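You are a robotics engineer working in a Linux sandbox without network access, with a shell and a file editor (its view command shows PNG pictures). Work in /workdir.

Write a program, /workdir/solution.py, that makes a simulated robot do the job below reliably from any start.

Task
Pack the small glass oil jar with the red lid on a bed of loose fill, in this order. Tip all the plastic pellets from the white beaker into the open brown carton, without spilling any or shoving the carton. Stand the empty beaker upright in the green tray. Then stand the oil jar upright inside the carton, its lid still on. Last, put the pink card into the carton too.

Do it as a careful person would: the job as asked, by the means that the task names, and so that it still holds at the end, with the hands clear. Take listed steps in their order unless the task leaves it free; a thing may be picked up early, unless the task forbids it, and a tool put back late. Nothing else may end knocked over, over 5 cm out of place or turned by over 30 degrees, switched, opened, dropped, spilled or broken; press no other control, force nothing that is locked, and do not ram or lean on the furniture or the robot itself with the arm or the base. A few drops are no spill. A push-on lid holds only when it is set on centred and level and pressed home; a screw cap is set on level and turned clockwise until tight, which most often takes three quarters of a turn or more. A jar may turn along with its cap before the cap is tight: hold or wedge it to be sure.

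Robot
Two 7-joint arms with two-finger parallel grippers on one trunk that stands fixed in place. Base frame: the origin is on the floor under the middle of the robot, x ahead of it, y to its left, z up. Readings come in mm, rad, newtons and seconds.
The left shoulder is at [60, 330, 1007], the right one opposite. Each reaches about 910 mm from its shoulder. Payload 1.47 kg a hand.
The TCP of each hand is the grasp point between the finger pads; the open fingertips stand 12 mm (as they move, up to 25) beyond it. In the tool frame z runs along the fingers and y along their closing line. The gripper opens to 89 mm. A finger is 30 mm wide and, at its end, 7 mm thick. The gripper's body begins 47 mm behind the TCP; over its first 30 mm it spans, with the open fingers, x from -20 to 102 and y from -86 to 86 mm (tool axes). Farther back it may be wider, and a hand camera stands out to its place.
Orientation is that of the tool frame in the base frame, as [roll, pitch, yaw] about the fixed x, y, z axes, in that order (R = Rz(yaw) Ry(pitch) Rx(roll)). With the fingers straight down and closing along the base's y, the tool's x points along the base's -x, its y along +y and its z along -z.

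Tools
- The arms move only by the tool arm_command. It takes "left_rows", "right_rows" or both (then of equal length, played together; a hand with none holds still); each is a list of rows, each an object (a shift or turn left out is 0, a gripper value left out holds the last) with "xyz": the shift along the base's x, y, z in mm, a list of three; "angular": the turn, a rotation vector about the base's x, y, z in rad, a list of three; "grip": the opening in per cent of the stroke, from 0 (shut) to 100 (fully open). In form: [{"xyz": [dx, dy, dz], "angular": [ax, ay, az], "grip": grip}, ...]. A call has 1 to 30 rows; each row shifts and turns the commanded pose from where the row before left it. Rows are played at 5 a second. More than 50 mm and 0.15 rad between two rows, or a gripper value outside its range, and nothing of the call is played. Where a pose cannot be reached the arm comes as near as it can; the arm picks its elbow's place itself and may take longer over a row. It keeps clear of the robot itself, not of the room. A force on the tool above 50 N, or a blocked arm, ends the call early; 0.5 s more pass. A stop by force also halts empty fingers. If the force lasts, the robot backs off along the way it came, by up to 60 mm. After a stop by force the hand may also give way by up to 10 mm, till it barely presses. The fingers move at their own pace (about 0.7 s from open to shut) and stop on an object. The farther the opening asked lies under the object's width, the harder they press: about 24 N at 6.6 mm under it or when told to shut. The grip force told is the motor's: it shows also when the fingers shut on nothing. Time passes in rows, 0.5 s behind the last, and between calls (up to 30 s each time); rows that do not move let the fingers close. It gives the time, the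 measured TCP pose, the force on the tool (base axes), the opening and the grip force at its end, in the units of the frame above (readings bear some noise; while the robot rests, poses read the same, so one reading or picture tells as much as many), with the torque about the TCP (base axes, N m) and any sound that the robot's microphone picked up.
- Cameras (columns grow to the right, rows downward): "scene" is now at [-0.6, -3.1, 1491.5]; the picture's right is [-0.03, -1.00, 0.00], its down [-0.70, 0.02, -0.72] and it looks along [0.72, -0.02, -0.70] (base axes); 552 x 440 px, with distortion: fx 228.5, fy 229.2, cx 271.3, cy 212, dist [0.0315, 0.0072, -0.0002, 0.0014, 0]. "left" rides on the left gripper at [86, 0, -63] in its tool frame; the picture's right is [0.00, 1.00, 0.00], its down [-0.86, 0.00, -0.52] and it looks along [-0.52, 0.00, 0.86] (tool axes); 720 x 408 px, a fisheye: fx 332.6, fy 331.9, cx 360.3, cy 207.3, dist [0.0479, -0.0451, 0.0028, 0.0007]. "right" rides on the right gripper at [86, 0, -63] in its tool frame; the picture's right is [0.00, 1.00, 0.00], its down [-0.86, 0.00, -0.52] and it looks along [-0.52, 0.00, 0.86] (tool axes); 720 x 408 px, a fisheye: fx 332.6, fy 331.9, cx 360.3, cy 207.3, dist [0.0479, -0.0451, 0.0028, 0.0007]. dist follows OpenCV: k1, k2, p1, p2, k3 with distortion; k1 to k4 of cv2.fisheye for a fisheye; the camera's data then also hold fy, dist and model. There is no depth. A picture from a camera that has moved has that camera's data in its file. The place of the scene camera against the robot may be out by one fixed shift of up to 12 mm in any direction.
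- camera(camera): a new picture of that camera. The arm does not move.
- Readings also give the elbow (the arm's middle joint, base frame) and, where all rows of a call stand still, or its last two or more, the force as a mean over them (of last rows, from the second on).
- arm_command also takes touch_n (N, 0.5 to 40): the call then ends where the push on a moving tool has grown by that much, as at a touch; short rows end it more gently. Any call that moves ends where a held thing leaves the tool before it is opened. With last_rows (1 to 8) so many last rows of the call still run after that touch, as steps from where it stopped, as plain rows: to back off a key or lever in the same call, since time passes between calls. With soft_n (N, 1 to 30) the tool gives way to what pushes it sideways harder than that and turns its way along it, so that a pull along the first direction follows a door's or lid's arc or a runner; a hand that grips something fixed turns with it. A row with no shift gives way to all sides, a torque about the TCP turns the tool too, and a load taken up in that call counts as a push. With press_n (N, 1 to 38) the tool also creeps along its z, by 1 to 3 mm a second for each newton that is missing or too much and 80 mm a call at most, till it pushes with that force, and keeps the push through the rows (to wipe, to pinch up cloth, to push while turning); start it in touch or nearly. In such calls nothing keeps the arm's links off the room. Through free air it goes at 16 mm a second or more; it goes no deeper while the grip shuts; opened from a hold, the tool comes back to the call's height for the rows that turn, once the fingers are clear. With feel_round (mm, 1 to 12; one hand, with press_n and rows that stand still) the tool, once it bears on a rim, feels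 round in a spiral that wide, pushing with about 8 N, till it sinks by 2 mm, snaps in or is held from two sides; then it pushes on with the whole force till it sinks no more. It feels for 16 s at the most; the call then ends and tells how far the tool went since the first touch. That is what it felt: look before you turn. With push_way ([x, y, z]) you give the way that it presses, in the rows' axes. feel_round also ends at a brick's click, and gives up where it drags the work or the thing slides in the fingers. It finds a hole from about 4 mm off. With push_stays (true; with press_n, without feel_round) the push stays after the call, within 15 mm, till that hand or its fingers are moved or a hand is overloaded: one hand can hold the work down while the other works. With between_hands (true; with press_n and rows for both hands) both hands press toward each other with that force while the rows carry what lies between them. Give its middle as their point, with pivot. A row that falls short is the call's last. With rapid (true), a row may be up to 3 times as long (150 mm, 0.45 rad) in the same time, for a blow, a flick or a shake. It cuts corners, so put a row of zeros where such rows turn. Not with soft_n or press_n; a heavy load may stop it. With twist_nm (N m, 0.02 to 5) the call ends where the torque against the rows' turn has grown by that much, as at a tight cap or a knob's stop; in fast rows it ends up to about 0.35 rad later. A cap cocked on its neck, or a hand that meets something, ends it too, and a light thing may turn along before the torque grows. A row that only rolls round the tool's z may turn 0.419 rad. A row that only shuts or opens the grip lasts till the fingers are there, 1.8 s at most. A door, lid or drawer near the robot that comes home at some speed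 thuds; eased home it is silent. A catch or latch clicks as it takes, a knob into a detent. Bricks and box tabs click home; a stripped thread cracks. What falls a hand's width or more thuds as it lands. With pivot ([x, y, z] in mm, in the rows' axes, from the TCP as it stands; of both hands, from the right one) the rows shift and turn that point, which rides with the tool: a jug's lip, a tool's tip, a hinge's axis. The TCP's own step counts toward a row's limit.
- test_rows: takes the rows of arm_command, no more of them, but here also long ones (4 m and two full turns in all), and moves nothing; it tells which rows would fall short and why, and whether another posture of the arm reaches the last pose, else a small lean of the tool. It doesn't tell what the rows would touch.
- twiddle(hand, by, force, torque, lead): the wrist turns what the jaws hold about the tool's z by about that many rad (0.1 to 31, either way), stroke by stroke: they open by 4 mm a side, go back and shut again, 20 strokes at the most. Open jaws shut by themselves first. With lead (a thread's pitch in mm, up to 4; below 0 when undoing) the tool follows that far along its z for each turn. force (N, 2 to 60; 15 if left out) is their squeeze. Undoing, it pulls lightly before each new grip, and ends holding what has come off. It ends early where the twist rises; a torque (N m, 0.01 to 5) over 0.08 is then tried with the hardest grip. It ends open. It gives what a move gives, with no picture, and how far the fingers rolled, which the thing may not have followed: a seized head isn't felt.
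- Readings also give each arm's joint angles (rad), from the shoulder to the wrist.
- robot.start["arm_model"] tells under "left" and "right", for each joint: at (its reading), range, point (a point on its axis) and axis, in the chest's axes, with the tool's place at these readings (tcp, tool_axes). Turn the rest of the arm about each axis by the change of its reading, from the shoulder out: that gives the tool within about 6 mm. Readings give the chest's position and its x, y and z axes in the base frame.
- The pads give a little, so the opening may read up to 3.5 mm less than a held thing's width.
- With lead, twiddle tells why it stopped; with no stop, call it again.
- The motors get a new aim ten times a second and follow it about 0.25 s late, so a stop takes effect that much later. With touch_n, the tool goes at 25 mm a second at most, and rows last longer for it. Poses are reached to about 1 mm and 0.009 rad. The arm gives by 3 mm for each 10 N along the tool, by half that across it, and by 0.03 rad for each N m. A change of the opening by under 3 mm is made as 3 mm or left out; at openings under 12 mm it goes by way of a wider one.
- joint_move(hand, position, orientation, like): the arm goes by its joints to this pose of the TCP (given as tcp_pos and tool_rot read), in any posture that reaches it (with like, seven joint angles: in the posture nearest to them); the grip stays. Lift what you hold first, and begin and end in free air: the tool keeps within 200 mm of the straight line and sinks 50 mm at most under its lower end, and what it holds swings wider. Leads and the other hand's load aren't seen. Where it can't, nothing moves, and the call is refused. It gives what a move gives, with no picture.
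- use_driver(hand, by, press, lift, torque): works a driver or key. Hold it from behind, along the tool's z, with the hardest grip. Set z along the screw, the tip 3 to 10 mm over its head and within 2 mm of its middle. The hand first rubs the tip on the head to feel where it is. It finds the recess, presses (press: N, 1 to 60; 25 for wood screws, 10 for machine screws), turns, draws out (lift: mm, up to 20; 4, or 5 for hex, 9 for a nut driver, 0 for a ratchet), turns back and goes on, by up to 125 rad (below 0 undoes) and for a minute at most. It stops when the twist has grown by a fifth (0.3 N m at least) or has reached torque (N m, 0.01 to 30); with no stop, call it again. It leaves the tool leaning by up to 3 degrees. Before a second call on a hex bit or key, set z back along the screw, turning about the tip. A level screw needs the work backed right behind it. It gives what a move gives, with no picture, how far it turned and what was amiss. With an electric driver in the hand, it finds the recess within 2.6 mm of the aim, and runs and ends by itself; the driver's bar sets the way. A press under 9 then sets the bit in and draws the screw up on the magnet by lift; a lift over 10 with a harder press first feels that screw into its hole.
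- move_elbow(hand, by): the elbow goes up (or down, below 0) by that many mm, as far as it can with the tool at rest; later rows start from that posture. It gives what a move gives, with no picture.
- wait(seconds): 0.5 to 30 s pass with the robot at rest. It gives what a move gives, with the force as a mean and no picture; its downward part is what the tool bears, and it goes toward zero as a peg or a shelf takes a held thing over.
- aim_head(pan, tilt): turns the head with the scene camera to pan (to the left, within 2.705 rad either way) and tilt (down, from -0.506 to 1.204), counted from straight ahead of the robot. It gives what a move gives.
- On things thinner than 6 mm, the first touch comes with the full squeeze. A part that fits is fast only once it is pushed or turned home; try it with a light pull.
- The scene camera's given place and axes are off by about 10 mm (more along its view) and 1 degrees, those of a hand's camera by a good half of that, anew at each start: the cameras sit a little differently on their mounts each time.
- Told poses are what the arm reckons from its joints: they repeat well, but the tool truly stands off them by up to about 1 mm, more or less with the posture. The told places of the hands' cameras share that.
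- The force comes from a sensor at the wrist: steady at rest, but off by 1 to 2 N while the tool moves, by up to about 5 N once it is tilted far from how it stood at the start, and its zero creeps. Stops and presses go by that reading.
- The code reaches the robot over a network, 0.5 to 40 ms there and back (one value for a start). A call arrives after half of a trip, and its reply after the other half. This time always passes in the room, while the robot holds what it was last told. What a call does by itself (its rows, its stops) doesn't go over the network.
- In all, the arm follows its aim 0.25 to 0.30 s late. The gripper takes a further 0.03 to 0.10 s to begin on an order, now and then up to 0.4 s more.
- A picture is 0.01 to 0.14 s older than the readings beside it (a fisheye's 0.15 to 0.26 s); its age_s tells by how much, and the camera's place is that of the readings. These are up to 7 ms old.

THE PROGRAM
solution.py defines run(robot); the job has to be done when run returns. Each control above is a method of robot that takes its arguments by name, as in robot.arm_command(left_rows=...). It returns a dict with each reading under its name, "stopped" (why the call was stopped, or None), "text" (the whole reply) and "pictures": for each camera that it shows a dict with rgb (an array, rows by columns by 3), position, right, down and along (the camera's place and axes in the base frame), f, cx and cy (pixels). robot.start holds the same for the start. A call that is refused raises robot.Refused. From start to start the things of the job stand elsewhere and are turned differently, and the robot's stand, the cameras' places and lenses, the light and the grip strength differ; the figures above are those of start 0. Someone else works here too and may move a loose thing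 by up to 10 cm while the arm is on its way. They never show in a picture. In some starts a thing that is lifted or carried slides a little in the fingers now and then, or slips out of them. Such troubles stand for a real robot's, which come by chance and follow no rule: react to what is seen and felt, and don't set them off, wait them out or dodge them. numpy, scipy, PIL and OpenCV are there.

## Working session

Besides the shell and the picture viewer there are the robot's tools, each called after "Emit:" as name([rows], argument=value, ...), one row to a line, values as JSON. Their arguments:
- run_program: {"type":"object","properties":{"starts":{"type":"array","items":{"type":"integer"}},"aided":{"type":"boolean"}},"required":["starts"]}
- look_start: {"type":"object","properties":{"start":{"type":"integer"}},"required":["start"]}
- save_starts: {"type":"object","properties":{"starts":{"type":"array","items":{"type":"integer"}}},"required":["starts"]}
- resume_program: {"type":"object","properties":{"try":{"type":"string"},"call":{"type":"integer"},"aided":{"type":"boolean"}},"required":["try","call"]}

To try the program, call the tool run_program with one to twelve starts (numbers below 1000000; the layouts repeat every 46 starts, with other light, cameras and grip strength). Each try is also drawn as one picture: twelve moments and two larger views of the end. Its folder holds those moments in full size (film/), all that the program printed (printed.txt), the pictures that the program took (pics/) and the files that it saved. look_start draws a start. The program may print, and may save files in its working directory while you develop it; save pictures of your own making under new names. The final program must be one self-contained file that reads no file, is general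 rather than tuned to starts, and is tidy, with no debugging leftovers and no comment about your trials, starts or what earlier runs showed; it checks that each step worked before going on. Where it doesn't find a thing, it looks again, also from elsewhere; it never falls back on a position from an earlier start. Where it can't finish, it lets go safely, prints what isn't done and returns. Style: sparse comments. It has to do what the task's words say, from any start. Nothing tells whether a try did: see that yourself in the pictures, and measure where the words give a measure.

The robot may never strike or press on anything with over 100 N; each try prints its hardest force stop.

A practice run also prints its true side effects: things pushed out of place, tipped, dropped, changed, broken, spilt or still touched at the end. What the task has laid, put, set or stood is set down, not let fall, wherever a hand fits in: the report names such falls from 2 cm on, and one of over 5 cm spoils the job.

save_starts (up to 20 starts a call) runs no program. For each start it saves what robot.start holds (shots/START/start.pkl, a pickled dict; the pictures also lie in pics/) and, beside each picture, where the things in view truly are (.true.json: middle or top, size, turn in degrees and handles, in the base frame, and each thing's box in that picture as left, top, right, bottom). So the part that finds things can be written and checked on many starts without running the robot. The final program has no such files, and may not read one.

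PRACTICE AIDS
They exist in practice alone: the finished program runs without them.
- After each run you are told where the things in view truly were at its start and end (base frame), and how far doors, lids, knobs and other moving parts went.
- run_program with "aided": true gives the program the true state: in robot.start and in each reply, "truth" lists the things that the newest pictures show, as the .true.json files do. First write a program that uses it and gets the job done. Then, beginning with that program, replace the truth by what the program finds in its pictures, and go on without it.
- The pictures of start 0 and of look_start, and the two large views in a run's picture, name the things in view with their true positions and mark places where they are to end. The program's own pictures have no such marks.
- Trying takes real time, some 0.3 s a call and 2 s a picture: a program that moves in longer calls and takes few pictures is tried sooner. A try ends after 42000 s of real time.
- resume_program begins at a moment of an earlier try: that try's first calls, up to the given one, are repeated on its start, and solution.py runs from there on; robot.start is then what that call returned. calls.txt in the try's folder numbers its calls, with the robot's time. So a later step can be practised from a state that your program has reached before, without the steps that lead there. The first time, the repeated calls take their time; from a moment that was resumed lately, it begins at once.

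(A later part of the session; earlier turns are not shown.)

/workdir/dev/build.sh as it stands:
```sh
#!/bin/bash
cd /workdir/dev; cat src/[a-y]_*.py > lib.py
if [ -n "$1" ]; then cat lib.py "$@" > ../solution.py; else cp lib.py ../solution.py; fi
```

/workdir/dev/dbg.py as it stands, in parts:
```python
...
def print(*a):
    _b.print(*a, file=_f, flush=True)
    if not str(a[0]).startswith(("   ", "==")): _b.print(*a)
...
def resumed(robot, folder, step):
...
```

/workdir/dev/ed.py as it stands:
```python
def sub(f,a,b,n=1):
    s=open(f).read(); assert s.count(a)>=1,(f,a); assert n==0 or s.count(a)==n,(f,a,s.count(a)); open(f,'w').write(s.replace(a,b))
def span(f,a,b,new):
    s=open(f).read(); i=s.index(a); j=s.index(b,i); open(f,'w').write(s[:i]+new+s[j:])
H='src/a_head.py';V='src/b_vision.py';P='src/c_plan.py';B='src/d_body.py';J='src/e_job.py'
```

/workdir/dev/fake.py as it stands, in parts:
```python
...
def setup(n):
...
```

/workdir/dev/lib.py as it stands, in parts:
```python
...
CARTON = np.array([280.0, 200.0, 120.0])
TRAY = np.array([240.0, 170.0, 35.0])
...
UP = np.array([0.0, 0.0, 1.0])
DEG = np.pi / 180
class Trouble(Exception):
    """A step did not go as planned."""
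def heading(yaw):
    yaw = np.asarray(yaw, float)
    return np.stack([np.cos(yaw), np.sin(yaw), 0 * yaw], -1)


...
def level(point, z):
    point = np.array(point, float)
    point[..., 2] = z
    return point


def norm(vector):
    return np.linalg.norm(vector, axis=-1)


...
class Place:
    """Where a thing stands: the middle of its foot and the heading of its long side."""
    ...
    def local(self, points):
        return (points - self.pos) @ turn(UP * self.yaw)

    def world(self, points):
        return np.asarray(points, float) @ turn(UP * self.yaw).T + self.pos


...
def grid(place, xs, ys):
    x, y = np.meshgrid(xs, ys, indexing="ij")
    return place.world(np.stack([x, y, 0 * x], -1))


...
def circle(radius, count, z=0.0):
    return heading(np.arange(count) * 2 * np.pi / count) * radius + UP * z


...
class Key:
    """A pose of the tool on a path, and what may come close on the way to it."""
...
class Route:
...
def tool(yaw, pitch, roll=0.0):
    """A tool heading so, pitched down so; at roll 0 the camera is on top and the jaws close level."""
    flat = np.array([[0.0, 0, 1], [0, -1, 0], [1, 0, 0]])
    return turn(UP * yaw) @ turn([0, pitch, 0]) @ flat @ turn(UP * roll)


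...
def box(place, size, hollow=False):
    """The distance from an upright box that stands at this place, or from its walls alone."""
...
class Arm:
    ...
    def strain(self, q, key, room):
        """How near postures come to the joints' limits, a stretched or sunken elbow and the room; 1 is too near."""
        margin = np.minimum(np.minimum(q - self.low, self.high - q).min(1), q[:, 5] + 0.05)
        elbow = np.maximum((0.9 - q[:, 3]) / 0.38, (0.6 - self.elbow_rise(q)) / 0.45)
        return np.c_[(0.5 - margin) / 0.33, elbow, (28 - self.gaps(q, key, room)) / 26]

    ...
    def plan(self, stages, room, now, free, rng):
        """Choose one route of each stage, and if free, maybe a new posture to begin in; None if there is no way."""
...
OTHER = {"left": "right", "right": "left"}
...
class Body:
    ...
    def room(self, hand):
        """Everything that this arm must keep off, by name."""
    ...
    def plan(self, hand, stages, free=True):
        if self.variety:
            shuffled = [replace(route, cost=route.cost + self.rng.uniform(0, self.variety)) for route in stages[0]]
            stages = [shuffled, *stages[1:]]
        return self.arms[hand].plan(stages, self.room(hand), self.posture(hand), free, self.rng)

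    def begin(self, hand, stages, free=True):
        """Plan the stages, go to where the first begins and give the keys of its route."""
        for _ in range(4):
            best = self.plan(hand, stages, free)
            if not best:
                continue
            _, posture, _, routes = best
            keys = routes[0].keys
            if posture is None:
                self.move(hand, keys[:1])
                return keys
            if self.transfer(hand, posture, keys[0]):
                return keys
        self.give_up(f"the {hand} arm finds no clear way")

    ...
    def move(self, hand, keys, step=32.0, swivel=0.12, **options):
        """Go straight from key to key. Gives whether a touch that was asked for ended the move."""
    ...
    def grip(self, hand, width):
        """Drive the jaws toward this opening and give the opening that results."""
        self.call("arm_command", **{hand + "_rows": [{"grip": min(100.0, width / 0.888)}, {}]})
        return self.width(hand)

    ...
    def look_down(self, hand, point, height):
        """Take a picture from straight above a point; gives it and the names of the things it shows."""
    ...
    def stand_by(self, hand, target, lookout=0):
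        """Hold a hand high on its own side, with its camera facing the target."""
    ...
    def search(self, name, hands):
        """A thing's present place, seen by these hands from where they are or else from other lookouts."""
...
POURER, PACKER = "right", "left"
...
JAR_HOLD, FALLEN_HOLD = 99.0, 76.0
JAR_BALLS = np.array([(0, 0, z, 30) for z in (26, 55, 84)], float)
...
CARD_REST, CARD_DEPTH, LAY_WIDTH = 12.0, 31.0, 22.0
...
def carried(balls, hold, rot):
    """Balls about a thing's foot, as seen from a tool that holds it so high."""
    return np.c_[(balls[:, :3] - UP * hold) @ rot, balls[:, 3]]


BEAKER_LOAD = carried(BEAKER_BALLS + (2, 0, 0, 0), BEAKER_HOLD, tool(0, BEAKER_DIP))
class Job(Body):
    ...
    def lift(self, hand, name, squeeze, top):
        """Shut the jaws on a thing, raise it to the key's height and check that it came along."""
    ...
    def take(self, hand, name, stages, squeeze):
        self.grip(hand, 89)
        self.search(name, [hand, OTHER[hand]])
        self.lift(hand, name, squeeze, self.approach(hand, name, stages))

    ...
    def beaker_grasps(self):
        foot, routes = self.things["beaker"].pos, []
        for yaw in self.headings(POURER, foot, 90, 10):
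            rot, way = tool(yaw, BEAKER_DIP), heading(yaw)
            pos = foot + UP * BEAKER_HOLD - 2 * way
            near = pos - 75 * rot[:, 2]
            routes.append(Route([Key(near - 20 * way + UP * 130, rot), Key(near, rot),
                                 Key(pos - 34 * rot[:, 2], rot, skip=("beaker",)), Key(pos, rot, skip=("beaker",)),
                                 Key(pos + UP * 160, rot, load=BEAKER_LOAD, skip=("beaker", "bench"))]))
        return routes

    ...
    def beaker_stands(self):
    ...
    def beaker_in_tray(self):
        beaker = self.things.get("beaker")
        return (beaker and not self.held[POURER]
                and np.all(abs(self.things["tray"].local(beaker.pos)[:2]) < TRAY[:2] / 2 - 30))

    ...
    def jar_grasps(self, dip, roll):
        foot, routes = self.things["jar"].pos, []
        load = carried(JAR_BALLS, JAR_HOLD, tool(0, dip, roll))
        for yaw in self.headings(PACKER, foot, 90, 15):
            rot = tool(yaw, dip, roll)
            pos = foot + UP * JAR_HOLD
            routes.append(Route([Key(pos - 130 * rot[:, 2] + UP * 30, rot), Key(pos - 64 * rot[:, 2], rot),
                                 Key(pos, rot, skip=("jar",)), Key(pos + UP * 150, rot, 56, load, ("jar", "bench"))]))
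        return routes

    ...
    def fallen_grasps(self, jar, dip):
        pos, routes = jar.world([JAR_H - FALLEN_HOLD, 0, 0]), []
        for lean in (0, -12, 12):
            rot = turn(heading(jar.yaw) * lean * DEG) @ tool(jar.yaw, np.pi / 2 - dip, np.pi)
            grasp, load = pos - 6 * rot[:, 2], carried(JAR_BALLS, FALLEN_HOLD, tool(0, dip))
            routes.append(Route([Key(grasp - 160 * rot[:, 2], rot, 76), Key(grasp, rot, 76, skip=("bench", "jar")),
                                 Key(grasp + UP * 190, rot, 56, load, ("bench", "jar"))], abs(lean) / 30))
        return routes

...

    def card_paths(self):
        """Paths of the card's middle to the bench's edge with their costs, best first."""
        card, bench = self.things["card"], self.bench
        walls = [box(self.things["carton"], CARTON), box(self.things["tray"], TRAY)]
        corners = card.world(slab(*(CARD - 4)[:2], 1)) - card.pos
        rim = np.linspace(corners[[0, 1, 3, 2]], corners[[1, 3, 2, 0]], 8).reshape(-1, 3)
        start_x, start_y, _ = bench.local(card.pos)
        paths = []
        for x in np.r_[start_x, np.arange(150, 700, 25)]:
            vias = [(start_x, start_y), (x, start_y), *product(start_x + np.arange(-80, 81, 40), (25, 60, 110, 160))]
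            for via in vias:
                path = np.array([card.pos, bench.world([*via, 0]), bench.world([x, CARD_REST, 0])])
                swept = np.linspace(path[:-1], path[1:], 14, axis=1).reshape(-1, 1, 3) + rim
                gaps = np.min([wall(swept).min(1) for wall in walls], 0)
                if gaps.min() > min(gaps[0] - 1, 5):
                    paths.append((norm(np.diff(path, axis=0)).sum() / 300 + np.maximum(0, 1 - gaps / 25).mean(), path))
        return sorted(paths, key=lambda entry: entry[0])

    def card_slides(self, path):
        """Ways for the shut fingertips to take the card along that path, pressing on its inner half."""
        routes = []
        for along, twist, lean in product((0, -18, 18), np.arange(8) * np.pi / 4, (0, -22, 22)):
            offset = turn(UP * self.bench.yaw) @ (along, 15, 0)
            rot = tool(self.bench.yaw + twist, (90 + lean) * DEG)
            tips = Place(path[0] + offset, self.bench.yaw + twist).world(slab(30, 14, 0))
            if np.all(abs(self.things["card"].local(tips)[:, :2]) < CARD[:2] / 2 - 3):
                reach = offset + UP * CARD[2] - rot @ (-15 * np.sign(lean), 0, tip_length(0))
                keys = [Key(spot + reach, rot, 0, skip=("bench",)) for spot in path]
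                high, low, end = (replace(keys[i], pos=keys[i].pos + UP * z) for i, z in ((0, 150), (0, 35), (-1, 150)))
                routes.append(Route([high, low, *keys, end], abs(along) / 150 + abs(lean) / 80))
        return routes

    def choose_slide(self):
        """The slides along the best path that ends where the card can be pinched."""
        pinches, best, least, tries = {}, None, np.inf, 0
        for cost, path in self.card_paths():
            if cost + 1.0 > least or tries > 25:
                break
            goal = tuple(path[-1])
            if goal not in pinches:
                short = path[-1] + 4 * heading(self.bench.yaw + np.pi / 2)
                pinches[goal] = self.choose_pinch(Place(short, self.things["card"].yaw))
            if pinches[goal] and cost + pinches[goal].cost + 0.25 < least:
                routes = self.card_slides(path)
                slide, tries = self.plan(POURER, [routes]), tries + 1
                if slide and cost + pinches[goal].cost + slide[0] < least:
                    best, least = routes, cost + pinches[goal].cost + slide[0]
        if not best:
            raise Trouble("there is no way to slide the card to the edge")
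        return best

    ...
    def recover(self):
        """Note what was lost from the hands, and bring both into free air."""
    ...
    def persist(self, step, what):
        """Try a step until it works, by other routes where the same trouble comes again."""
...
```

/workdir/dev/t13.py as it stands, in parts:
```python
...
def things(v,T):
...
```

```bash
cd /workdir/dev; python - <<'EOF'
from ed import *
sub(J, '''        self.search(name, [hand, OTHER[hand]])
        self.lift(hand, name, squeeze''', '''        if self.search(name, [hand, OTHER[hand]]).doubt > 15:
            self.look_down(hand, self.things[name].pos, 420)
        self.lift(hand, name, squeeze''')
sub(J, 'Key(pos + UP * 160, rot, load=BEAKER_LOAD, skip=("beaker", "bench"))]))', 'Key(pos + UP * 160, rot, skip=("beaker",))]))')
sub(J, '''        foot, routes = self.things["jar"].pos, []
        load = carried(JAR_BALLS, JAR_HOLD, tool(0, dip, roll))
''', '''        foot, routes = self.things["jar"].pos, []
''')
sub(J, 'Key(pos + UP * 150, rot, 56, load, ("jar", "bench"))]))', 'Key(pos + UP * 150, rot, 56, skip=("jar",))]))')
sub(J, '''            grasp, load = pos - 6 * rot[:, 2], carried(JAR_BALLS, FALLEN_HOLD, tool(0, dip))
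''', '''            grasp = pos - 6 * rot[:, 2]
''')
sub(J, 'Key(grasp + UP * 190, rot, 56, load, ("bench", "jar"))]', 'Key(grasp + UP * 190, rot, 56, skip=("bench", "jar"))]')
EOF
./build.sh; diff sol_049.py lib.py
cat > t42.py <<'EOF'
"""Where could the right hand retake a beaker that landed upright somewhere on the way from the carton to the tray?"""
from fake import *
import sys
np.set_printoptions(precision=0,suppress=True,linewidth=200)
for s in eval(sys.argv[1]):
    j=setup(s);R,L='right','left';rng=np.random.default_rng(s)
    j.stand_by(R,j.bench.world([400,200,0]));j.stand_by(L,j.things['tray'].pos);j.poured=True
    c,t=j.things['carton'],j.things['tray'];out=[]
    for f in np.arange(0.2,1.01,0.1):
        p=c.pos+(t.pos-c.pos)*f+level(rng.normal(0,20,3),0);pts=p+circle(40,16,5)
        if box(c,CARTON)(pts).min()<0 or box(t,TRAY,True)(pts).min()<0 or j.beaker_in_tray.__func__(type('o',(),dict(things={'beaker':Place(p),'tray':t},held=j.held))):continue
        j.things['beaker']=Place(p)
        b=j.plan(R,[j.beaker_grasps(),j.beaker_stands()]) or j.plan(R,[j.beaker_grasps(),j.beaker_stands()])
        out.append(f"[c{box(c,CARTON)(pts).min():.0f} t{box(t,TRAY)(pts).min():.0f} {'%.1f'%b[0] if b else 'NONE'}]")
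    print(s,*out,flush=True)
EOF
export OMP_NUM_THREADS=1 OPENBLAS_NUM_THREADS=1; (timeout 500 python t42.py "range(0,46,4)" > a.txt &) ; timeout 500 python t42.py "range(2,46,4)" > b.txt; sleep 10; cat a.txt b.txt | sort -n
```

```text
995c995,996
<         self.search(name, [hand, OTHER[hand]])
---
>         if self.search(name, [hand, OTHER[hand]]).doubt > 15:
>             self.look_down(hand, self.things[name].pos, 420)
1058c1059
<                                  Key(pos + UP * 160, rot, load=BEAKER_LOAD, skip=("beaker", "bench"))]))
---
>                                  Key(pos + UP * 160, rot, skip=("beaker",))]))
1141d1141
<         load = carried(JAR_BALLS, JAR_HOLD, tool(0, dip, roll))
1146c1146
<                                  Key(pos, rot, skip=("jar",)), Key(pos + UP * 150, rot, 56, load, ("jar", "bench"))]))
---
>                                  Key(pos, rot, skip=("jar",)), Key(pos + UP * 150, rot, 56, skip=("jar",))]))
1199c1199
<             grasp, load = pos - 6 * rot[:, 2], carried(JAR_BALLS, FALLEN_HOLD, tool(0, dip))
---
>             grasp = pos - 6 * rot[:, 2]
1201c1201
<                                  Key(grasp + UP * 190, rot, 56, load, ("bench", "jar"))], abs(lean) / 30))
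---
>                                  Key(grasp + UP * 190, rot, 56, skip=("bench", "jar"))], abs(lean) / 30))
0 [c31 t186 0.8] [c79 t147 0.8] [c122 t91 0.8] [c156 t60 0.8]
2 [c22 t168 0.7] [c65 t117 0.7] [c153 t29 0.7]
4 [c57 t288 0.8] [c75 t268 0.8] [c147 t193 0.8] [c206 t133 0.5] [c327 t7 0.5] [c378 t-30 0.6]
6 [c10 t335 3.1] [c78 t267 0.6] [c154 t176 0.6] [c199 t123 0.6] [c289 t56 0.6] [c337 t0 0.7]
8 [c12 t203 0.6] [c14 t202 0.8] [c105 t113 0.6] [c142 t74 0.6]
10 [c5 t241 0.7] [c52 t193 0.6] [c122 t126 0.6] [c171 t77 0.6] [c215 t34 0.6] [c283 t-30 0.8]
12 [c5 t247 2.0] [c65 t173 0.9] [c127 t117 0.9] [c127 t109 0.9] [c230 t16 1.0]
14 [c33 t139 0.6] [c32 t135 0.6] [c86 t73 0.6]
16 [c34 t152 0.6] [c60 t116 0.6] [c111 t77 0.6] [c186 t3 0.8]
18 [c87 t199 0.6] [c204 t72 0.6] [c230 t57 0.6] [c266 t15 0.8]
20 [c48 t277 0.6] [c114 t216 0.6] [c189 t137 0.6] [c247 t85 0.6] [c282 t48 0.6]
22 [c67 t185 0.7] [c98 t123 0.7] [c193 t68 0.8] [c272 t-30 0.9]
24 [c58 t144 0.6] [c79 t125 0.6] [c165 t37 0.6] [c247 t-30 0.7]
26 [c2 t253 0.6] [c19 t218 0.6] [c85 t160 0.6] [c143 t98 0.6] [c198 t42 0.6] [c277 t-22 0.8]
28 [c49 t294 0.6] [c146 t200 0.6] [c169 t173 0.6] [c285 t61 0.6] [c326 t31 0.5]
30 [c34 t216 0.6] [c56 t194 0.6] [c157 t99 0.6] [c207 t47 0.7] [c243 t13 0.7]
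32 [c11 t124 0.9] [c53 t77 0.7] [c74 t66 0.7] [c178 t-30 1.2]
34 [c41 t210 0.6] [c92 t159 0.6] [c183 t72 0.6] [c221 t39 0.6]
36 [c40 t155 0.6] [c80 t115 0.6] [c156 t42 0.7]
38 [c33 t222 0.6] [c49 t202 0.6] [c140 t114 0.6] [c184 t64 0.6]
40 [c2 t218 1.0] [c5 t211 1.0] [c81 t131 1.0] [c165 t52 0.6] [c194 t19 0.6]
42 [c2 t167 0.7] [c18 t149 0.7] [c38 t128 0.7] [c99 t67 0.7] [c153 t15 0.7]
44 [c21 t208 0.6] [c81 t146 0.6] [c104 t124 0.6] [c162 t65 0.7]
```

```bash
cd /workdir/dev; cat > x18.py <<'EOF'

def run(robot):
    job = resumed(robot, "049_start126", "stand_beaker")
    job.recover()
    real = job.search
    def first(name, hands):
        job.search = real
        job.things["beaker"] = Place(np.array([700.6, -252.8, 720.0]), doubt=20.8)
        return job.things["beaker"]
    job.search = first
    job.persist(job.stand_beaker, "beaker")
EOF
./build.sh dbg.py x18.py
```

```text
(no output)
```

Emit:
resume_program(try="049_start126", call=56, aided=true)

```text
start 126: the program ran to its end; ended at 141 s after 29 calls; force stops 0; side effects: none; picture: runs/051_start126/film.png
truly, at the start (base frame, mm): pellet beaker middle [652.0, -177.0, 785.0], turned -36.0 degrees; packing carton middle [514.0, 190.0, 780.0], turned 146.0 degrees; tray middle [793.0, -382.0, 737.0], turned 135.0 degrees; oil jar middle [699.0, 401.0, 782.0], turned -37.0 degrees; lot card middle [455.0, -78.0, 721.0], turned 147.0 degrees
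truly, at the end (base frame, mm): pellet beaker middle [796.0, -381.0, 789.0], turned -57.0 degrees; packing carton middle [514.0, 190.0, 780.0], turned 146.0 degrees; tray middle [793.0, -382.0, 737.0], turned 135.0 degrees; oil jar middle [699.0, 401.0, 782.0], turned -37.0 degrees; lot card middle [455.0, -78.0, 721.0], turned 147.0 degrees; brass contact middle [1025.0, -185.0, 731.0], turned -63.0 degrees
```

```bash
cd /workdir/dev; ./build.sh; cut -c1-200 ../runs/051_start126/dbg.txt; export OMP_NUM_THREADS=1 OPENBLAS_NUM_THREADS=1; (timeout 540 python t20.py "range(0,46,2)" 1000 > a.txt &) ; timeout 540 python t20.py "range(1,46,2)" 1000 > b.txt; sleep 10; cat a.txt b.txt | sort -n | cut -c1-230
```

```text
   INHAND 57 beaker [-162.1  -62.3   57.1] tilt 0 tooltilt -12 0 w 77.1
   step stand_beaker at call 57
   grip 58 right 88.7 0.0 [0.2, 0.2, 0.2] [722.2, -272.4, 955.3]
   plan [14] (0.04, 'direct') (0.1s)
   look 61 t=101 from [ 707. -251. 1132.] tray [0. 0.] beaker [-0.3  1.3] card [0. 0.]
   plan [19, 63] (0.34, 'direct') (1.7s)
   look 64 t=107 from [ 619. -336. 1032.] carton [0. 0.] beaker [-0.1 -0.3] jar [0. 0.] card [0. 0.]
   look 67 t=111 from [ 629. -320.  902.] beaker [ 0.7 -0.6] card [0. 0.]
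   look 70 t=114 from [ 650. -285.  893.] beaker [ 0.8 -0.6] card [0. 0.]
   grip 72 right 84.4 24.1 [-0.1, 0.1, 0.4] [680.2, -223.2, 792.5]
   INHAND 73 beaker [-6.1 -0.1  6. ] tilt 0 tooltilt -12 0 w 84.4
   plan [3] (0.0, 'direct') (0.0s)
   plan [63] (0.12, 'direct') (0.3s)
   look 78 t=126 from [ 320.  378. 1202.] carton [0. 0.] tray [0. 0.] jar [0. 0.] card [0. 0.]
   stop 80 arm_command stopped in row 26 (right hand): TOUCH [([0.1, 0.1, 0.9], [-0.01, 0.08, 0.0], [792.4, -383.5, 796.5])]
   rise beaker 0.5
   release beaker [([791.0, -383.0, 796.0], 12), ([736.0, -431.0, 812.0], 12), ([736.0, -431.0, 952.0], 12)]
   grip 81 right 88.7 0.0 [-0.1, 0.0, 0.7] [792.4, -383.5, 796.5]
   look 85 t=141 from [ 713. -459. 1046.] beaker [-1.1  0.1] jar [0. 0.] card [0. 0.]
0 grasp 0.9/30j pour 0.5/29 stand 0.3/21 jar 0.2/25 [ 90. 180.] 0.1/28 slide 0.1/40 [370.  71.]>370 th4 lean0 pinch76,90,0 dr15 2.9/32j lay 1.6/17 out0 6s h70>42 101s cpu 12
1 grasp 0.9/33j pour 0.4/29 stand 0.3/22 jar 0.2/25 [70.  0.] 0.1/28 slide 0.1/35 [326.  18.]>350 th-90 lean0 pinch127,-90,0 dr0 3.0/39j lay 2.0/14j out0 7s h112>40 104s cpu 16
2 grasp 1.0/33j pour 0.5/27 stand 0.2/22 jar 0.6/22j [ 70. 180.] 0.1/27 slide 0.1/49 [332.  72.]>425 th8 lean0 pinch76,90,15 dr14 2.5/32j lay 1.2/13 out0 5s h70>26 111s cpu 14
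3 grasp 0.8/30j pour 0.4/33 stand 0.2/22 jar 0.4/25j [ 90. 180.] 0.1/28 slide 0.1/50 [427.  21.]>427 th-24 lean0 pinch76,-90,15 dr6 2.4/33j lay 1.6/12j out0 6s h70>26 102s cpu 11
4 grasp 1.0/33j pour 0.6/28 stand 0.4/28 jar 0.5/25j [ 70. 180.] 0.1/27 slide 0.4/44 [572. 137.]>600 th78 lean22 pinch127,-90,0 dr0 2.7/41j lay 2.0/14j out0 7s h112>40 111s cpu 20
5 grasp 2.0/25j pour 1.4/15 stand 0.2/22 jar 0.3/25 [90.  0.] 0.1/28 slide 0.1/43 [463. 163.]>425 th43 lean0 pinch76,90,15 dr4 2.2/32j lay 1.5/12j out0 5s h70>26 104s cpu 13
6 grasp 0.9/33j pour 0.4/28 stand 0.2/24 jar 0.1/25 [ 90. 180.] 0.0/28 slide 0.1/43 [419.  77.]>419 th73 lean0 pinch127,-90,15 dr0 3.7/33j lay 2.9/8j out0 5s h112>40 101s cpu 17
7 grasp 0.8/30j pour 0.3/31 stand 0.1/24 jar 0.2/25 [90.  0.] 0.1/27 slide 0.1/51 [464. 146.]>425 th29 lean0 pinch76,90,15 dr5 2.4/33j lay 1.3/12 out0 6s h70>26 101s cpu 13
8 grasp 1.7/33j pour 1.3/16 stand 0.1/24 jar 0.2/25 [90.  0.] 0.1/28 slide 0.3/58j [233.  49.]>425 th60 lean0 pinch127,-90,30 dr0 3.0/38j lay 2.3/12j out4 7s h112>40 106s cpu 30
9 grasp 1.1/33j pour 0.6/30 stand 0.5/26 jar 0.2/25 [70.  0.] 0.1/27 slide 0.1/45 [433. 120.]>433 th-62 lean0 pinch127,-90,0 dr10 2.2/33 lay 1.9/15j out11 4s h112>40 103s cpu 19
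10 grasp 1.8/33j pour 1.3/15 stand 0.1/24 jar 0.4/25j [ 90. 180.] 0.0/28 slide 0.1/27 [341. 120.]>375 th0 lean0 pinch76,-90,0 dr16 2.3/31j lay 1.4/13j out0 6s h70>26 103s cpu 15
11 grasp 1.8/24j pour 1.2/16 stand 0.1/24 jar 0.5/19 [ 90. 180.] 0.0/28 slide 0.5/21 [235.  93.]>275 th-90 lean0 pinch127,-90,30 dr0 3.5/38j lay 3.1/13j out0 6s h112>58 100s cpu 24
12 grasp 1.1/32j pour 0.6/28 stand 0.4/28 jar 0.2/25 [ 90. 180.] 0.1/28 slide 0.1/48 [323.  84.]>325 th20 lean0 pinch76,90,15 dr7 2.5/32j lay 1.2/12 out0 6s h70>26 103s cpu 13
13 grasp 0.7/33j pour 0.3/29 stand 0.1/24 jar 0.2/25 [ 90. 180.] 0.1/28 slide 0.1/46 [428.  89.]>428 th-6 lean0 pinch76,-90,15 dr15 2.5/33j lay 1.5/13j out45 6s h70>26 99s cpu 16
14 grasp 0.8/33j pour 0.3/30 stand 0.2/24 jar 0.2/25 [70.  0.] 0.1/28 slide 0.1/36 [424. 120.]>424 th82 lean0 pinch127,-90,15 dr0 2.6/40 lay 2.2/12 out0 6s h112>40 106s cpu 16
15 grasp 1.8/26j pour 1.3/15 stand 0.1/24 jar 0.2/25 [70.  0.] 0.1/28 slide 0.1/42 [381.  15.]>381 th62 lean0 pinch127,-90,30 dr0 3.7/38j lay 2.7/9j out0 8s h112>40 110s cpu 18
16 grasp 0.9/30j pour 0.4/25 stand 0.2/24 jar 0.2/25 [90.  0.] 0.1/27 slide 0.1/25 [359.  40.]>359 th20 lean0 pinch76,90,15 dr7 2.5/32j lay 1.7/13j out0 7s h70>26 104s cpu 15
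17 grasp 0.8/33j pour 0.3/29 stand 0.1/24 jar 0.2/25 [70.  0.] 0.1/28 slide 0.1/38 [410. 132.]>500 th-42 lean0 pinch76,-90,15 dr4 2.3/33j lay 1.5/13j out0 6s h70>26 103s cpu 18
18 grasp 0.8/33j pour 0.3/29 stand 0.2/24 jar 0.2/25 [70.  0.] 0.1/28 slide 0.1/37 [508. 109.]>508 th21 lean0 pinch76,90,15 dr7 2.3/32j lay 1.2/13 out0 5s h70>26 101s cpu 12
19 grasp 1.1/33j pour 0.6/29 stand 0.5/25 jar 0.1/25 [ 90. 180.] 0.0/28 slide 0.3/27 [245.  89.]>250 th-85 lean0 pinch127,-90,30 dr0 3.4/36j lay 2.8/9j out0 8s h112>40 104s cpu 18
20 grasp 0.8/33j pour 0.3/29 stand 0.1/24 jar 0.2/25 [70.  0.] 0.1/28 slide 0.1/45 [390. 143.]>390 th-87 lean0 pinch127,-90,0 dr0 2.6/38j lay 1.9/15j out0 6s h112>40 102s cpu 17
21 grasp 0.8/28j pour 0.3/28 stand 0.1/24 jar 0.5/25j [ 90. 180.] 0.1/28 slide 0.1/52 [380.  54.]>380 th-53 lean0 pinch127,-90,0 dr19 2.4/32 lay 2.0/14j out0 5s h112>40 104s cpu 19
22 grasp 0.9/32j pour 0.5/28 stand 0.3/21 jar 0.4/25j [ 90. 180.] 0.1/28 slide 0.7/43j [460. 284.]>425 th-3 lean22 pinch76,-90,15 dr16 2.4/33j lay 1.5/12j out0 8s h70>26 103s cpu 21
23 grasp 0.7/33j pour 0.4/29 stand 0.2/22 jar 0.2/25 [70.  0.] 0.1/28 slide 0.1/47 [364. 132.]>364 th-90 lean0 pinch127,-90,0 dr0 2.6/39j lay 1.9/15j out0 7s h112>40 97s cpu 16
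24 grasp 1.7/33j pour 1.2/16 stand 0.2/24 jar 0.2/25 [ 90. 180.] 0.1/28 slide 0.1/34 [185.  57.]>450 th-30 lean0 pinch76,-90,15 dr5 2.2/33j lay 1.4/13j out0 7s h70>26 104s cpu 21
25 grasp 1.1/32j pour 0.6/29 stand 0.4/27 jar 0.1/25 [ 90. 180.] 0.1/28 slide 0.1/44 [386. 109.]>386 th26 lean0 pinch76,90,15 dr6 2.3/33j lay 1.5/12j out0 4s h70>26 100s cpu 13
26 grasp 0.8/33j pour 0.3/30 stand 0.1/24 jar 0.2/25 [90.  0.] 0.0/28 slide 0.1/41 [327. 146.]>327 th-90 lean0 pinch127,-90,30 dr0 3.4/38j lay 2.8/9j out0 8s h112>40 103s cpu 15
27 grasp 0.4/32 pour 0.3/30 stand 0.1/24 jar 0.2/23 [70.  0.] 0.0/28 slide 0.1/37 [195.  55.]>475 th75 lean0 pinch127,-90,0 dr0 2.7/40j lay 2.0/15j out0 7s h112>40 94s cpu 20
28 grasp 0.8/32 pour 0.6/28 stand 0.4/28 jar 0.2/25 [90.  0.] 0.1/28 slide 0.1/99 [410. 166.]>410 th-83 lean0 pinch127,-90,0 dr0 1.9/37 lay 1.9/15j out27 6s h112>40 92s cpu 18
29 grasp 0.8/33j pour 0.3/29 stand 0.2/24 jar 0.2/25 [90.  0.] 0.1/28 slide 0.6/40 [452. 277.]>500 th10 lean22 pinch76,90,15 dr12 2.4/32j lay 1.2/12 out0 6s h70>26 104s cpu 17
30 grasp 0.8/29j pour 0.3/32 stand 0.2/23 jar 0.2/25 [70.  0.] 0.1/28 slide 0.1/38 [315. 100.]>315 th-4 lean0 pinch76,-90,15 dr16 2.4/33j lay 1.5/12j out0 6s h70>26 104s cpu 12
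31 grasp 0.8/33j pour 0.3/30 stand 0.1/24 jar 0.2/25 [70.  0.] 0.1/28 slide 0.1/44 [420.  31.]>420 th79 lean0 pinch127,-90,30 dr0 3.4/40j lay 2.7/9j out0 8s h112>40 104s cpu 16
32 grasp 0.8/33j pour 0.3/30 stand 0.2/24 jar 0.5/25j [ 70. 180.] 0.1/28 slide 0.1/36 [417. 105.]>417 th88 lean0 pinch127,-90,15 dr0 2.9/39j lay 2.2/12j out0 4s h112>40 105s cpu 14
33 grasp 0.8/29j pour 0.3/32 stand 0.1/24 jar 0.1/25 [ 90. 180.] 0.0/28 slide 0.1/37 [356. 131.]>356 th-90 lean0 pinch127,-90,15 dr0 3.0/39j lay 2.1/11 out0 6s h112>40 101s cpu 13
34 grasp 1.7/33j pour 1.2/16 stand 0.1/24 jar 0.2/25 [70.  0.] 0.1/28 slide 0.1/36 [277.  88.]>350 th12 lean0 pinch76,90,0 dr12 2.6/33j lay 1.7/17j out0 5s h70>42 107s cpu 14
35 grasp 0.8/33j pour 0.3/30 stand 0.1/24 jar 0.2/25 [90.  0.] 0.1/28 slide 0.1/46 [432. 122.]>432 th83 lean0 pinch127,-90,0 dr0 2.7/40j lay 2.0/14j out0 7s h112>40 105s cpu 16
36 grasp 1.7/31j pour 1.2/15 stand 0.1/24 jar 0.2/25 [ 90. 180.] 0.1/28 slide 0.1/39 [345.  75.]>375 th18 lean0 pinch76,90,0 dr10 2.4/33j lay 1.6/11 out0 4s h70>26 100s cpu 12
37 grasp 0.8/33j pour 0.3/31 stand 0.1/24 jar 0.2/25 [ 90. 180.] 0.0/28 slide 0.1/49 [413. 110.]>413 th15 lean0 pinch76,90,15 dr8 2.4/31j lay 1.2/12 out0 6s h70>26 102s cpu 13
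38 grasp 0.8/32j pour 0.3/32 stand 0.2/24 jar 0.1/25 [90.  0.] 0.0/27 slide 0.1/40 [375.  43.]>375 th-23 lean0 pinch76,-90,15 dr6 2.5/32j lay 1.5/12j out14 7s h70>26 101s cpu 13
39 grasp 1.8/25j pour 1.3/16 stand 0.2/23 jar 0.7/19 [50.  0.] 0.2/22 slide 0.1/58 [390. 101.]>425 th6 lean0 pinch76,90,15 dr15 2.4/33j lay 1.4/13j out0 4s h70>26 101s cpu 15
40 grasp 1.6/33j pour 1.1/23 stand 0.6/22 jar 0.2/25 [70.  0.] 0.1/26 slide 0.1/28 [235. 109.]>350 th11 lean0 pinch76,90,15 dr11 2.7/32j lay 1.4/13 out0 4s h70>26 106s cpu 14
41 grasp 1.0/29j pour 0.5/27 stand 0.1/24 jar 0.7/25j [ 70. 180.] 0.2/27 slide 0.1/49 [204.  89.]>300 th20 lean0 pinch76,90,15 dr7 3.2/32j lay 2.1/13j out0 5s h70>26 114s cpu 14
42 grasp 1.8/33j pour 1.2/16 stand 0.1/24 jar 0.2/25 [90.  0.] 0.0/28 slide 0.4/22 [240.  55.]>425 th-90 lean0 pinch127,90,0 dr0 3.1/39j lay 2.3/12j out0 6s h112>40 106s cpu 26
43 grasp 1.9/31j pour 1.4/16 stand 0.3/21 jar 0.2/25 [90.  0.] 0.1/27 slide 0.1/44 [391. 107.]>391 th10 lean0 pinch76,90,0 dr13 2.4/33j lay 1.6/17 out0 4s h70>42 103s cpu 11
45 grasp 0.8/27j pour 0.3/31 stand 0.1/24 jar 0.2/25 [70.  0.] 0.0/28 slide FAIL there is no way to slide the card to the edge 75s cpu 12
```

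```bash
cd /workdir/dev; tail -2 a.txt | cut -c1-200; cat > t43.py <<'EOF'
"""Slides for cards moved 100 mm in eight directions."""
from fake import *
import sys,time
np.set_printoptions(precision=0,suppress=True,linewidth=200)
for s in eval(sys.argv[1]):
    j=setup(s);R,L='right','left';c=j.things['carton']
    j.stand_by(R,j.bench.world([400,200,0]));j.stand_by(L,c.pos)
    end=max((-1,1),key=lambda e:norm(c.world([66*e,0,0])-j.arms[R].points[0]))
    j.things['jar']=Place(c.world([66*end,0,13]));j.things['beaker']=Place(level(j.things['tray'].pos,724));c0=j.things['card'];j.grip(R,0)
    for a in range(0,360,45):
        k=Place(c0.pos+100*heading(j.bench.yaw+a*DEG),c0.yaw);pts=k.world(grid(Place(np.zeros(3)),np.linspace(-63,63,9),np.linspace(-38,38,7)).reshape(-1,3))
        g=[box(c,CARTON)(pts).min(),box(j.things['tray'],TRAY)(pts).min(),j.room(R)['basket'](pts).min()]
        if j.bench.local(k.pos)[1]<15 or min(g)<3:continue
        j.things['card']=k;t=time.time()
        try:r=j.choose_slide();b=j.plan(R,[r]);o=f'{b[0]:.1f} lean{np.arccos(min(1,-b[3][0].keys[0].rot[2,2]))/DEG:.0f}' if b else 'flaky'
        except Trouble:o='FAIL paths %d'%len(j.card_paths())
        print(s,a,j.bench.local(k.pos)[:2],np.array(g),'reach',round(norm((k.pos-j.arms[R].points[0])[:2])),o,f'{time.time()-t:.0f}s',flush=True)
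EOF
export OMP_NUM_THREADS=1 OPENBLAS_NUM_THREADS=1; (timeout 500 python t43.py "[45,19,28,4]" > a.txt &) ; timeout 500 python t43.py "[22,29,35,39]" > b.txt; sleep 20; cat a.txt b.txt
```

```text
42 grasp 1.8/33j pour 1.2/16 stand 0.1/24 jar 0.2/25 [90.  0.] 0.0/28 slide 0.4/22 [240.  55.]>425 th-90 lean0 pinch127,90,0 dr0 3.1/39j lay 2.3/12j out0 6s h112>40 106s cpu 26
44 grasp 0.9/33j pour 0.3/32 stand 0.2/24 jar 0.2/25 [90.  0.] 0.1/28 slide 0.1/42 [368. 136.]>400 th-90 lean0 pinch127,-90,0 dr0 2.7/39j lay 2.0/14j out0 6s h112>40 102s cpu 16
45 0 [468. 246.] [129.  50.  92.] reach 804 0.9 lean22 2s
45 45 [438. 317.] [ 86. 125. 110.] reach 857 FAIL paths 50 4s
45 90 [368. 346.] [ 20. 168. 175.] reach 860 FAIL paths 143 4s
45 270 [368. 146.] [ 54.  46. 209.] reach 672 0.1 lean0 2s
19 0 [373. 159.] [149. 237. 219.] reach 621 0.1 lean0 7s
19 45 [344. 230.] [121. 260. 237.] reach 680 0.2 lean0 5s
19 90 [273. 259.] [ 51. 330. 302.] reach 694 0.5 lean22 10s
19 270 [273.  59.] [ 48. 347. 343.] reach 497 0.1 lean0 5s
19 315 [344.  88.] [119. 273. 267.] reach 545 0.1 lean0 5s
28 0 [442. 151.] [149. 170. 156.] reach 640 0.1 lean0 7s
28 45 [413. 222.] [101. 199. 173.] reach 694 0.4 lean22 12s
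28 90 [342. 251.] [ 25. 274. 238.] reach 700 0.4 lean22 8s
28 225 [271.  80.] [  4. 349. 340.] reach 517 0.2 lean0 5s
28 270 [342.  51.] [ 80. 282. 287.] reach 509 0.1 lean0 4s
28 315 [413.  80.] [140. 208. 211.] reach 564 0.1 lean0 4s
4 45 [603. 168.] [284.  29.  29.] reach 752 0.4 lean22 11s
4 90 [532. 197.] [218. 104.  41.] reach 744 0.5 lean22 9s
4 135 [461. 168.] [143. 170. 117.] reach 689 0.4 lean0 14s
4 180 [432.  97.] [121. 199. 176.] reach 613 0.1 lean0 4s
4 225 [461.  26.] [165. 169. 210.] reach 560 0.1 lean0 3s
4 315 [603.  26.] [303.  28. 168.] reach 635 0.1 lean0 3s
22 0 [492. 215.] [199.  37.  66.] reach 720 0.4 lean22 10s
22 45 [463. 286.] [187. 114.  84.] reach 772 0.7 lean22 7s
22 90 [392. 315.] [126. 172. 149.] reach 776 0.8 lean22 7s
22 135 [321. 286.] [ 50. 189. 223.] reach 729 0.4 lean22 8s
22 180 [292. 215.] [  4. 177. 263.] reach 654 0.2 lean0 2s
22 225 [321. 145.] [ 27. 137. 249.] reach 592 0.1 lean0 2s
22 270 [392. 115.] [ 99.  65. 197.] reach 588 0.1 lean0 3s
29 0 [467. 245.] [144. 101.  93.] reach 736 0.7 lean22 9s
29 45 [437. 316.] [116. 145. 110.] reach 791 0.7 lean22 7s
29 90 [367. 345.] [ 51. 222. 175.] reach 797 0.9 lean22 6s
29 270 [367. 145.] [ 52. 182. 210.] reach 606 0.1 lean0 3s
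29 315 [437. 174.] [120. 117. 134.] reach 660 0.1 lean0 2s
35 0 [435. 119.] [142. 124. 163.] reach 654 0.1 lean0 5s
35 45 [406. 190.] [120. 168. 171.] reach 709 0.4 lean22 9s
35 90 [335. 219.] [ 53. 245. 236.] reach 716 0.4 lean22 8s
35 270 [335.  19.] [ 49. 211. 302.] reach 524 0.1 lean0 3s
35 315 [406.  49.] [115. 144. 229.] reach 578 0.1 lean0 3s
39 90 [471. 198.] [119.  68.  94.] reach 696 0.5 lean22 13s
39 135 [401. 169.] [ 56. 130. 169.] reach 640 0.1 lean0 4s
39 180 [371.  98.] [ 48. 145. 224.] reach 564 0.1 lean0 4s
39 225 [401.  27.] [122. 123. 247.] reach 512 0.1 lean0 3s
```

```bash
cd /workdir/dev; python - <<'EOF'
from ed import *
sub(J, '(0, -22, 22)):', '(0, -22, 22, -42)):')
EOF
./build.sh; OMP_NUM_THREADS=1 python t43.py "[45]"; cat > x19.py <<'EOF'

_slides = Job.card_slides
Job.card_slides = lambda self, path: [r for r in _slides(self, path) if -r.keys[0].rot[2, 2] < 0.8]
def run(robot):
    job = resumed(robot, "048_start275", "pack_card")
    job.persist(job.pack_card, "card")
EOF
./build.sh dbg.py x19.py; grep "step pack_card" ../runs/048_start275/dbg.txt
```

```text
45 0 [468. 246.] [129.  50.  92.] reach 804 0.9 lean22 2s
45 45 [438. 317.] [ 86. 125. 110.] reach 857 FAIL paths 50 5s
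45 90 [368. 346.] [ 20. 168. 175.] reach 860 FAIL paths 143 5s
45 270 [368. 146.] [ 54.  46. 209.] reach 672 0.1 lean0 2s
   step pack_card at call 99
```

```bash
cd /workdir/dev; cat > t44.py <<'EOF'
from fake import *
np.set_printoptions(precision=1,suppress=True,linewidth=200)
j=setup(45);R,L='right','left';c=j.things['carton']
j.stand_by(R,j.bench.world([400,200,0]));j.stand_by(L,c.pos)
end=max((-1,1),key=lambda e:norm(c.world([66*e,0,0])-j.arms[R].points[0]))
j.things['jar']=Place(c.world([66*end,0,13]));j.things['beaker']=Place(level(j.things['tray'].pos,724));c0=j.things['card'];j.grip(R,0)
for a in (45,90):
    j.things['card']=k=Place(c0.pos+100*heading(j.bench.yaw+a*DEG),c0.yaw)
    paths=j.card_paths();print(a,len(paths),[(round(c,2),j.bench.local(p)[:,:2].round().tolist()) for c,p in paths[:3]])
    rs=j.card_slides(paths[0][1]);print(len(rs))
    room=j.room(R)
    for lean in (0,22,42):
        sel=[r for r in rs if abs(np.arccos(min(1,-r.keys[0].rot[2,2]))/DEG-lean)<1]
        for n in range(1,len(sel[0].keys)+1):
            b=j.plan(R,[[Route(r.keys[:n]) for r in sel]]);print(lean,n,b and (round(b[0],2),b[2],j.arms[R].strain(b[2][None],b[3][0].keys[-1],room)[0]))
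            if not b:break
EOF
OMP_NUM_THREADS=1 python t44.py
```

```text
45 50 [(np.float64(1.07), [[438.0, 317.0], [358.0, 110.0], [350.0, 12.0]]), (np.float64(1.07), [[438.0, 317.0], [358.0, 110.0], [375.0, 12.0]]), (np.float64(1.08), [[438.0, 317.0], [358.0, 160.0], [350.0, 12.0]])]
96
0 1 None
22 1 None
42 1 (np.float64(0.27), array([ 0.2,  1.2,  0.8,  0.8, -1.4,  0.9,  1.1]), array([ -0.9,   0.3, -14.3, -15.2,  -6.3,  -9. ,  -9.3,  -4. , -11.4, -15.6,  -2.5,  -6.3,  -4. ,  -7.5]))
42 2 (np.float64(0.49), array([ 0.1,  1.4,  0.6,  0.8, -0.3,  0.4, -0.5]), array([  0.2,   0.2, -16.5, -16.8,  -4.7,  -7.5, -10.4,  -3.9, -15.9, -16.7,  -2.1,  -2.1,  -5.7,  -3.8]))
42 3 (np.float64(0.73), array([ 0.1,  1.5,  0.6,  0.7, -0.3,  0.4, -0.5]), array([  0.2,   0.5, -16.5, -16.8,  -4.7,  -6.4, -10.1,  -3.9, -16.2, -16.4,  -1.4,  -1.2,  -5.6,  -3.4]))
42 4 None
90 143 [(np.float64(1.13), [[368.0, 346.0], [368.0, 25.0], [368.0, 12.0]]), (np.float64(1.13), [[368.0, 346.0], [368.0, 60.0], [368.0, 12.0]]), (np.float64(1.13), [[368.0, 346.0], [368.0, 60.0], [375.0, 12.0]])]
96
0 1 None
22 1 None
42 1 (np.float64(0.37), array([ 0.2,  1.2,  0.5,  0.9, -0.3,  0.5, -0.3]), array([ -0. ,  -0. , -13.6, -14.4,  -7.9,  -9.5,  -9.4,  -4. , -12.3, -15.9,  -1.2,  -7.2,  -3.4,  -7.5]))
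42 2 (np.float64(0.55), array([ 0.2,  1.5,  0.7,  0.8, -0.6,  0.4, -0.2]), array([  0.2,   0.4, -13.6, -13.9,  -7.2,  -7. ,  -9.6,  -3.9, -14.7, -15.8,  -0. ,  -4.3,  -2.8,  -5.6]))
42 3 (np.float64(1.28), array([ 0.6,  1.5, -0.3,  0.6,  0.9,  0.4, -0.8]), array([  0. ,   0.8, -13.6, -13.9,  -7.2,  -5.7,  -7.6,  -3.9, -12.9, -13.2,   0.3,  -3.8,  -2.3,  -6.1]))
42 4 None
```

```bash
cd /workdir/dev; python - <<'EOF'
from ed import *
sub(J, '''    def card_paths(self):
        """Paths of the card's middle to the bench's edge with their costs, best first."""''', '''    def card_paths(self, rest):
        """Paths of the card's middle to so far inside the bench's edge, with their costs, best first."""''')
sub(J, 'bench.world([x, CARD_REST, 0])])', 'bench.world([x, rest, 0])])')
sub(J, '''        """The slides along the best path that ends where the card can be pinched."""
        pinches, best, least, tries = {}, None, np.inf, 0
        for cost, path in self.card_paths():''', '''        """The slides along the best path that ends where the card can be pinched, or else only draws it nearer."""
        pinches, best, least, tries = {}, None, np.inf, 0
        for cost, path in self.card_paths(CARD_REST):''')
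sub(J, '''        if not best:
            raise Trouble("there is no way to slide the card to the edge")
''', '''        nearer = self.bench.local(self.things["card"].pos)[1] - 80
        if not best and nearer > CARD_REST:
            slides = (self.card_slides(path) for _, path in self.card_paths(nearer)[:12])
            best = next((routes for routes in slides if self.plan(POURER, [routes])), None)
        if not best:
            raise Trouble("there is no way to slide the card to the edge")
''')
EOF
./build.sh; sed -i 's/j.card_paths()/j.card_paths(12)/' t43.py t44.py; cat > t45.py <<'EOF'
from fake import *
np.set_printoptions(precision=0,suppress=True,linewidth=200)
for a in (30,45,70,90):
    j=setup(45);R,L='right','left';c=j.things['carton']
    j.stand_by(R,j.bench.world([400,200,0]));j.stand_by(L,c.pos)
    end=max((-1,1),key=lambda e:norm(c.world([66*e,0,0])-j.arms[R].points[0]))
    j.things['jar']=Place(c.world([66*end,0,13]));j.things['beaker']=Place(level(j.things['tray'].pos,724));c0=j.things['card']
    j.look=lambda h:None;j.notice=lambda v:[]
    j.things['card']=Place(c0.pos+100*heading(j.bench.yaw+a*DEG),c0.yaw)
    for _ in range(3):
        k=j.things['card'];x,y,_=j.bench.local(k.pos)
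        if y<30:break
        j.grip(R,89);j.look_down(R,k.pos,320);j.grip(R,0)
        keys=j.begin(R,[j.choose_slide()]);j.move(R,keys[1:]);j.things['card']=Place(k.pos+level(keys[-2].pos-keys[2].pos,0),k.yaw)
        print(a,round(x),round(y),'>',j.bench.local(j.things['card'].pos),round(np.arccos(min(1,-keys[0].rot[2,2]))/DEG),flush=True)
EOF
OMP_NUM_THREADS=1 python t45.py; cat > x19.py <<'EOF'

_slides, _choose = Job.card_slides, Job.choose_slide
def _first(self):
    Job.choose_slide = _choose
    y = self.bench.local(self.things["card"].pos)[1] - 80
    slides = ([r for r in self.card_slides(path) if -r.keys[0].rot[2, 2] < 0.8] for _, path in self.card_paths(y)[:12])
    return next(r for r in slides if self.plan(POURER, [r]))
Job.choose_slide = _first
def run(robot):
    job = resumed(robot, "048_start275", "pack_card")
    job.persist(job.pack_card, "card")
EOF
./build.sh dbg.py x19.py
```

```text
30 454 296 > [400.  12.   0.] 42
45 438 317 > [475. 237.   0.] 42
45 475 237 > [400.  12.   0.] 22Traceback (most recent call last):
  File "/workdir/dev/t45.py", line 14, in <module>
    keys=j.begin(R,[j.choose_slide()]);j.move(R,keys[1:]);j.things['card']=Place(k.pos+level(keys[-2].pos-keys[2].pos,0),k.yaw)
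                    ~~~~~~~~~~~~~~^^
  File "/workdir/dev/lib.py", line 1405, in choose_slide
    raise Trouble("there is no way to slide the card to the edge")
lib.Trouble: there is no way to slide the card to the edge
```

Emit:
resume_program(try="048_start275", call=99, aided=true)

```text
start 275: the program ran to its end; ended at 326 s after 84 calls; force stops 0; side effects: none; picture: runs/052_start275/film.png
truly, at the start (base frame, mm): pellet beaker middle [665.0, -129.0, 785.0], turned 124.0 degrees; packing carton middle [588.0, 140.0, 780.0], turned 32.0 degrees; tray middle [817.0, -277.0, 737.0], turned -33.0 degrees; oil jar middle [761.0, 291.0, 782.0], turned -1.0 degrees; lot card middle [750.0, 2.0, 721.0], turned 144.0 degrees
truly, at the end (base frame, mm): pellet beaker middle [823.0, -274.0, 789.0], turned 100.0 degrees; packing carton middle [588.0, 140.0, 780.0], turned 32.0 degrees; tray middle [817.0, -277.0, 737.0], turned -33.0 degrees; oil jar middle [641.0, 178.0, 798.0], turned 32.0 degrees; lot card middle [558.0, 115.0, 731.0], turned 106.0 degrees; lid middle [641.0, 179.0, 864.0], turned 32.0 degrees
While card: the right hand fell short.
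```

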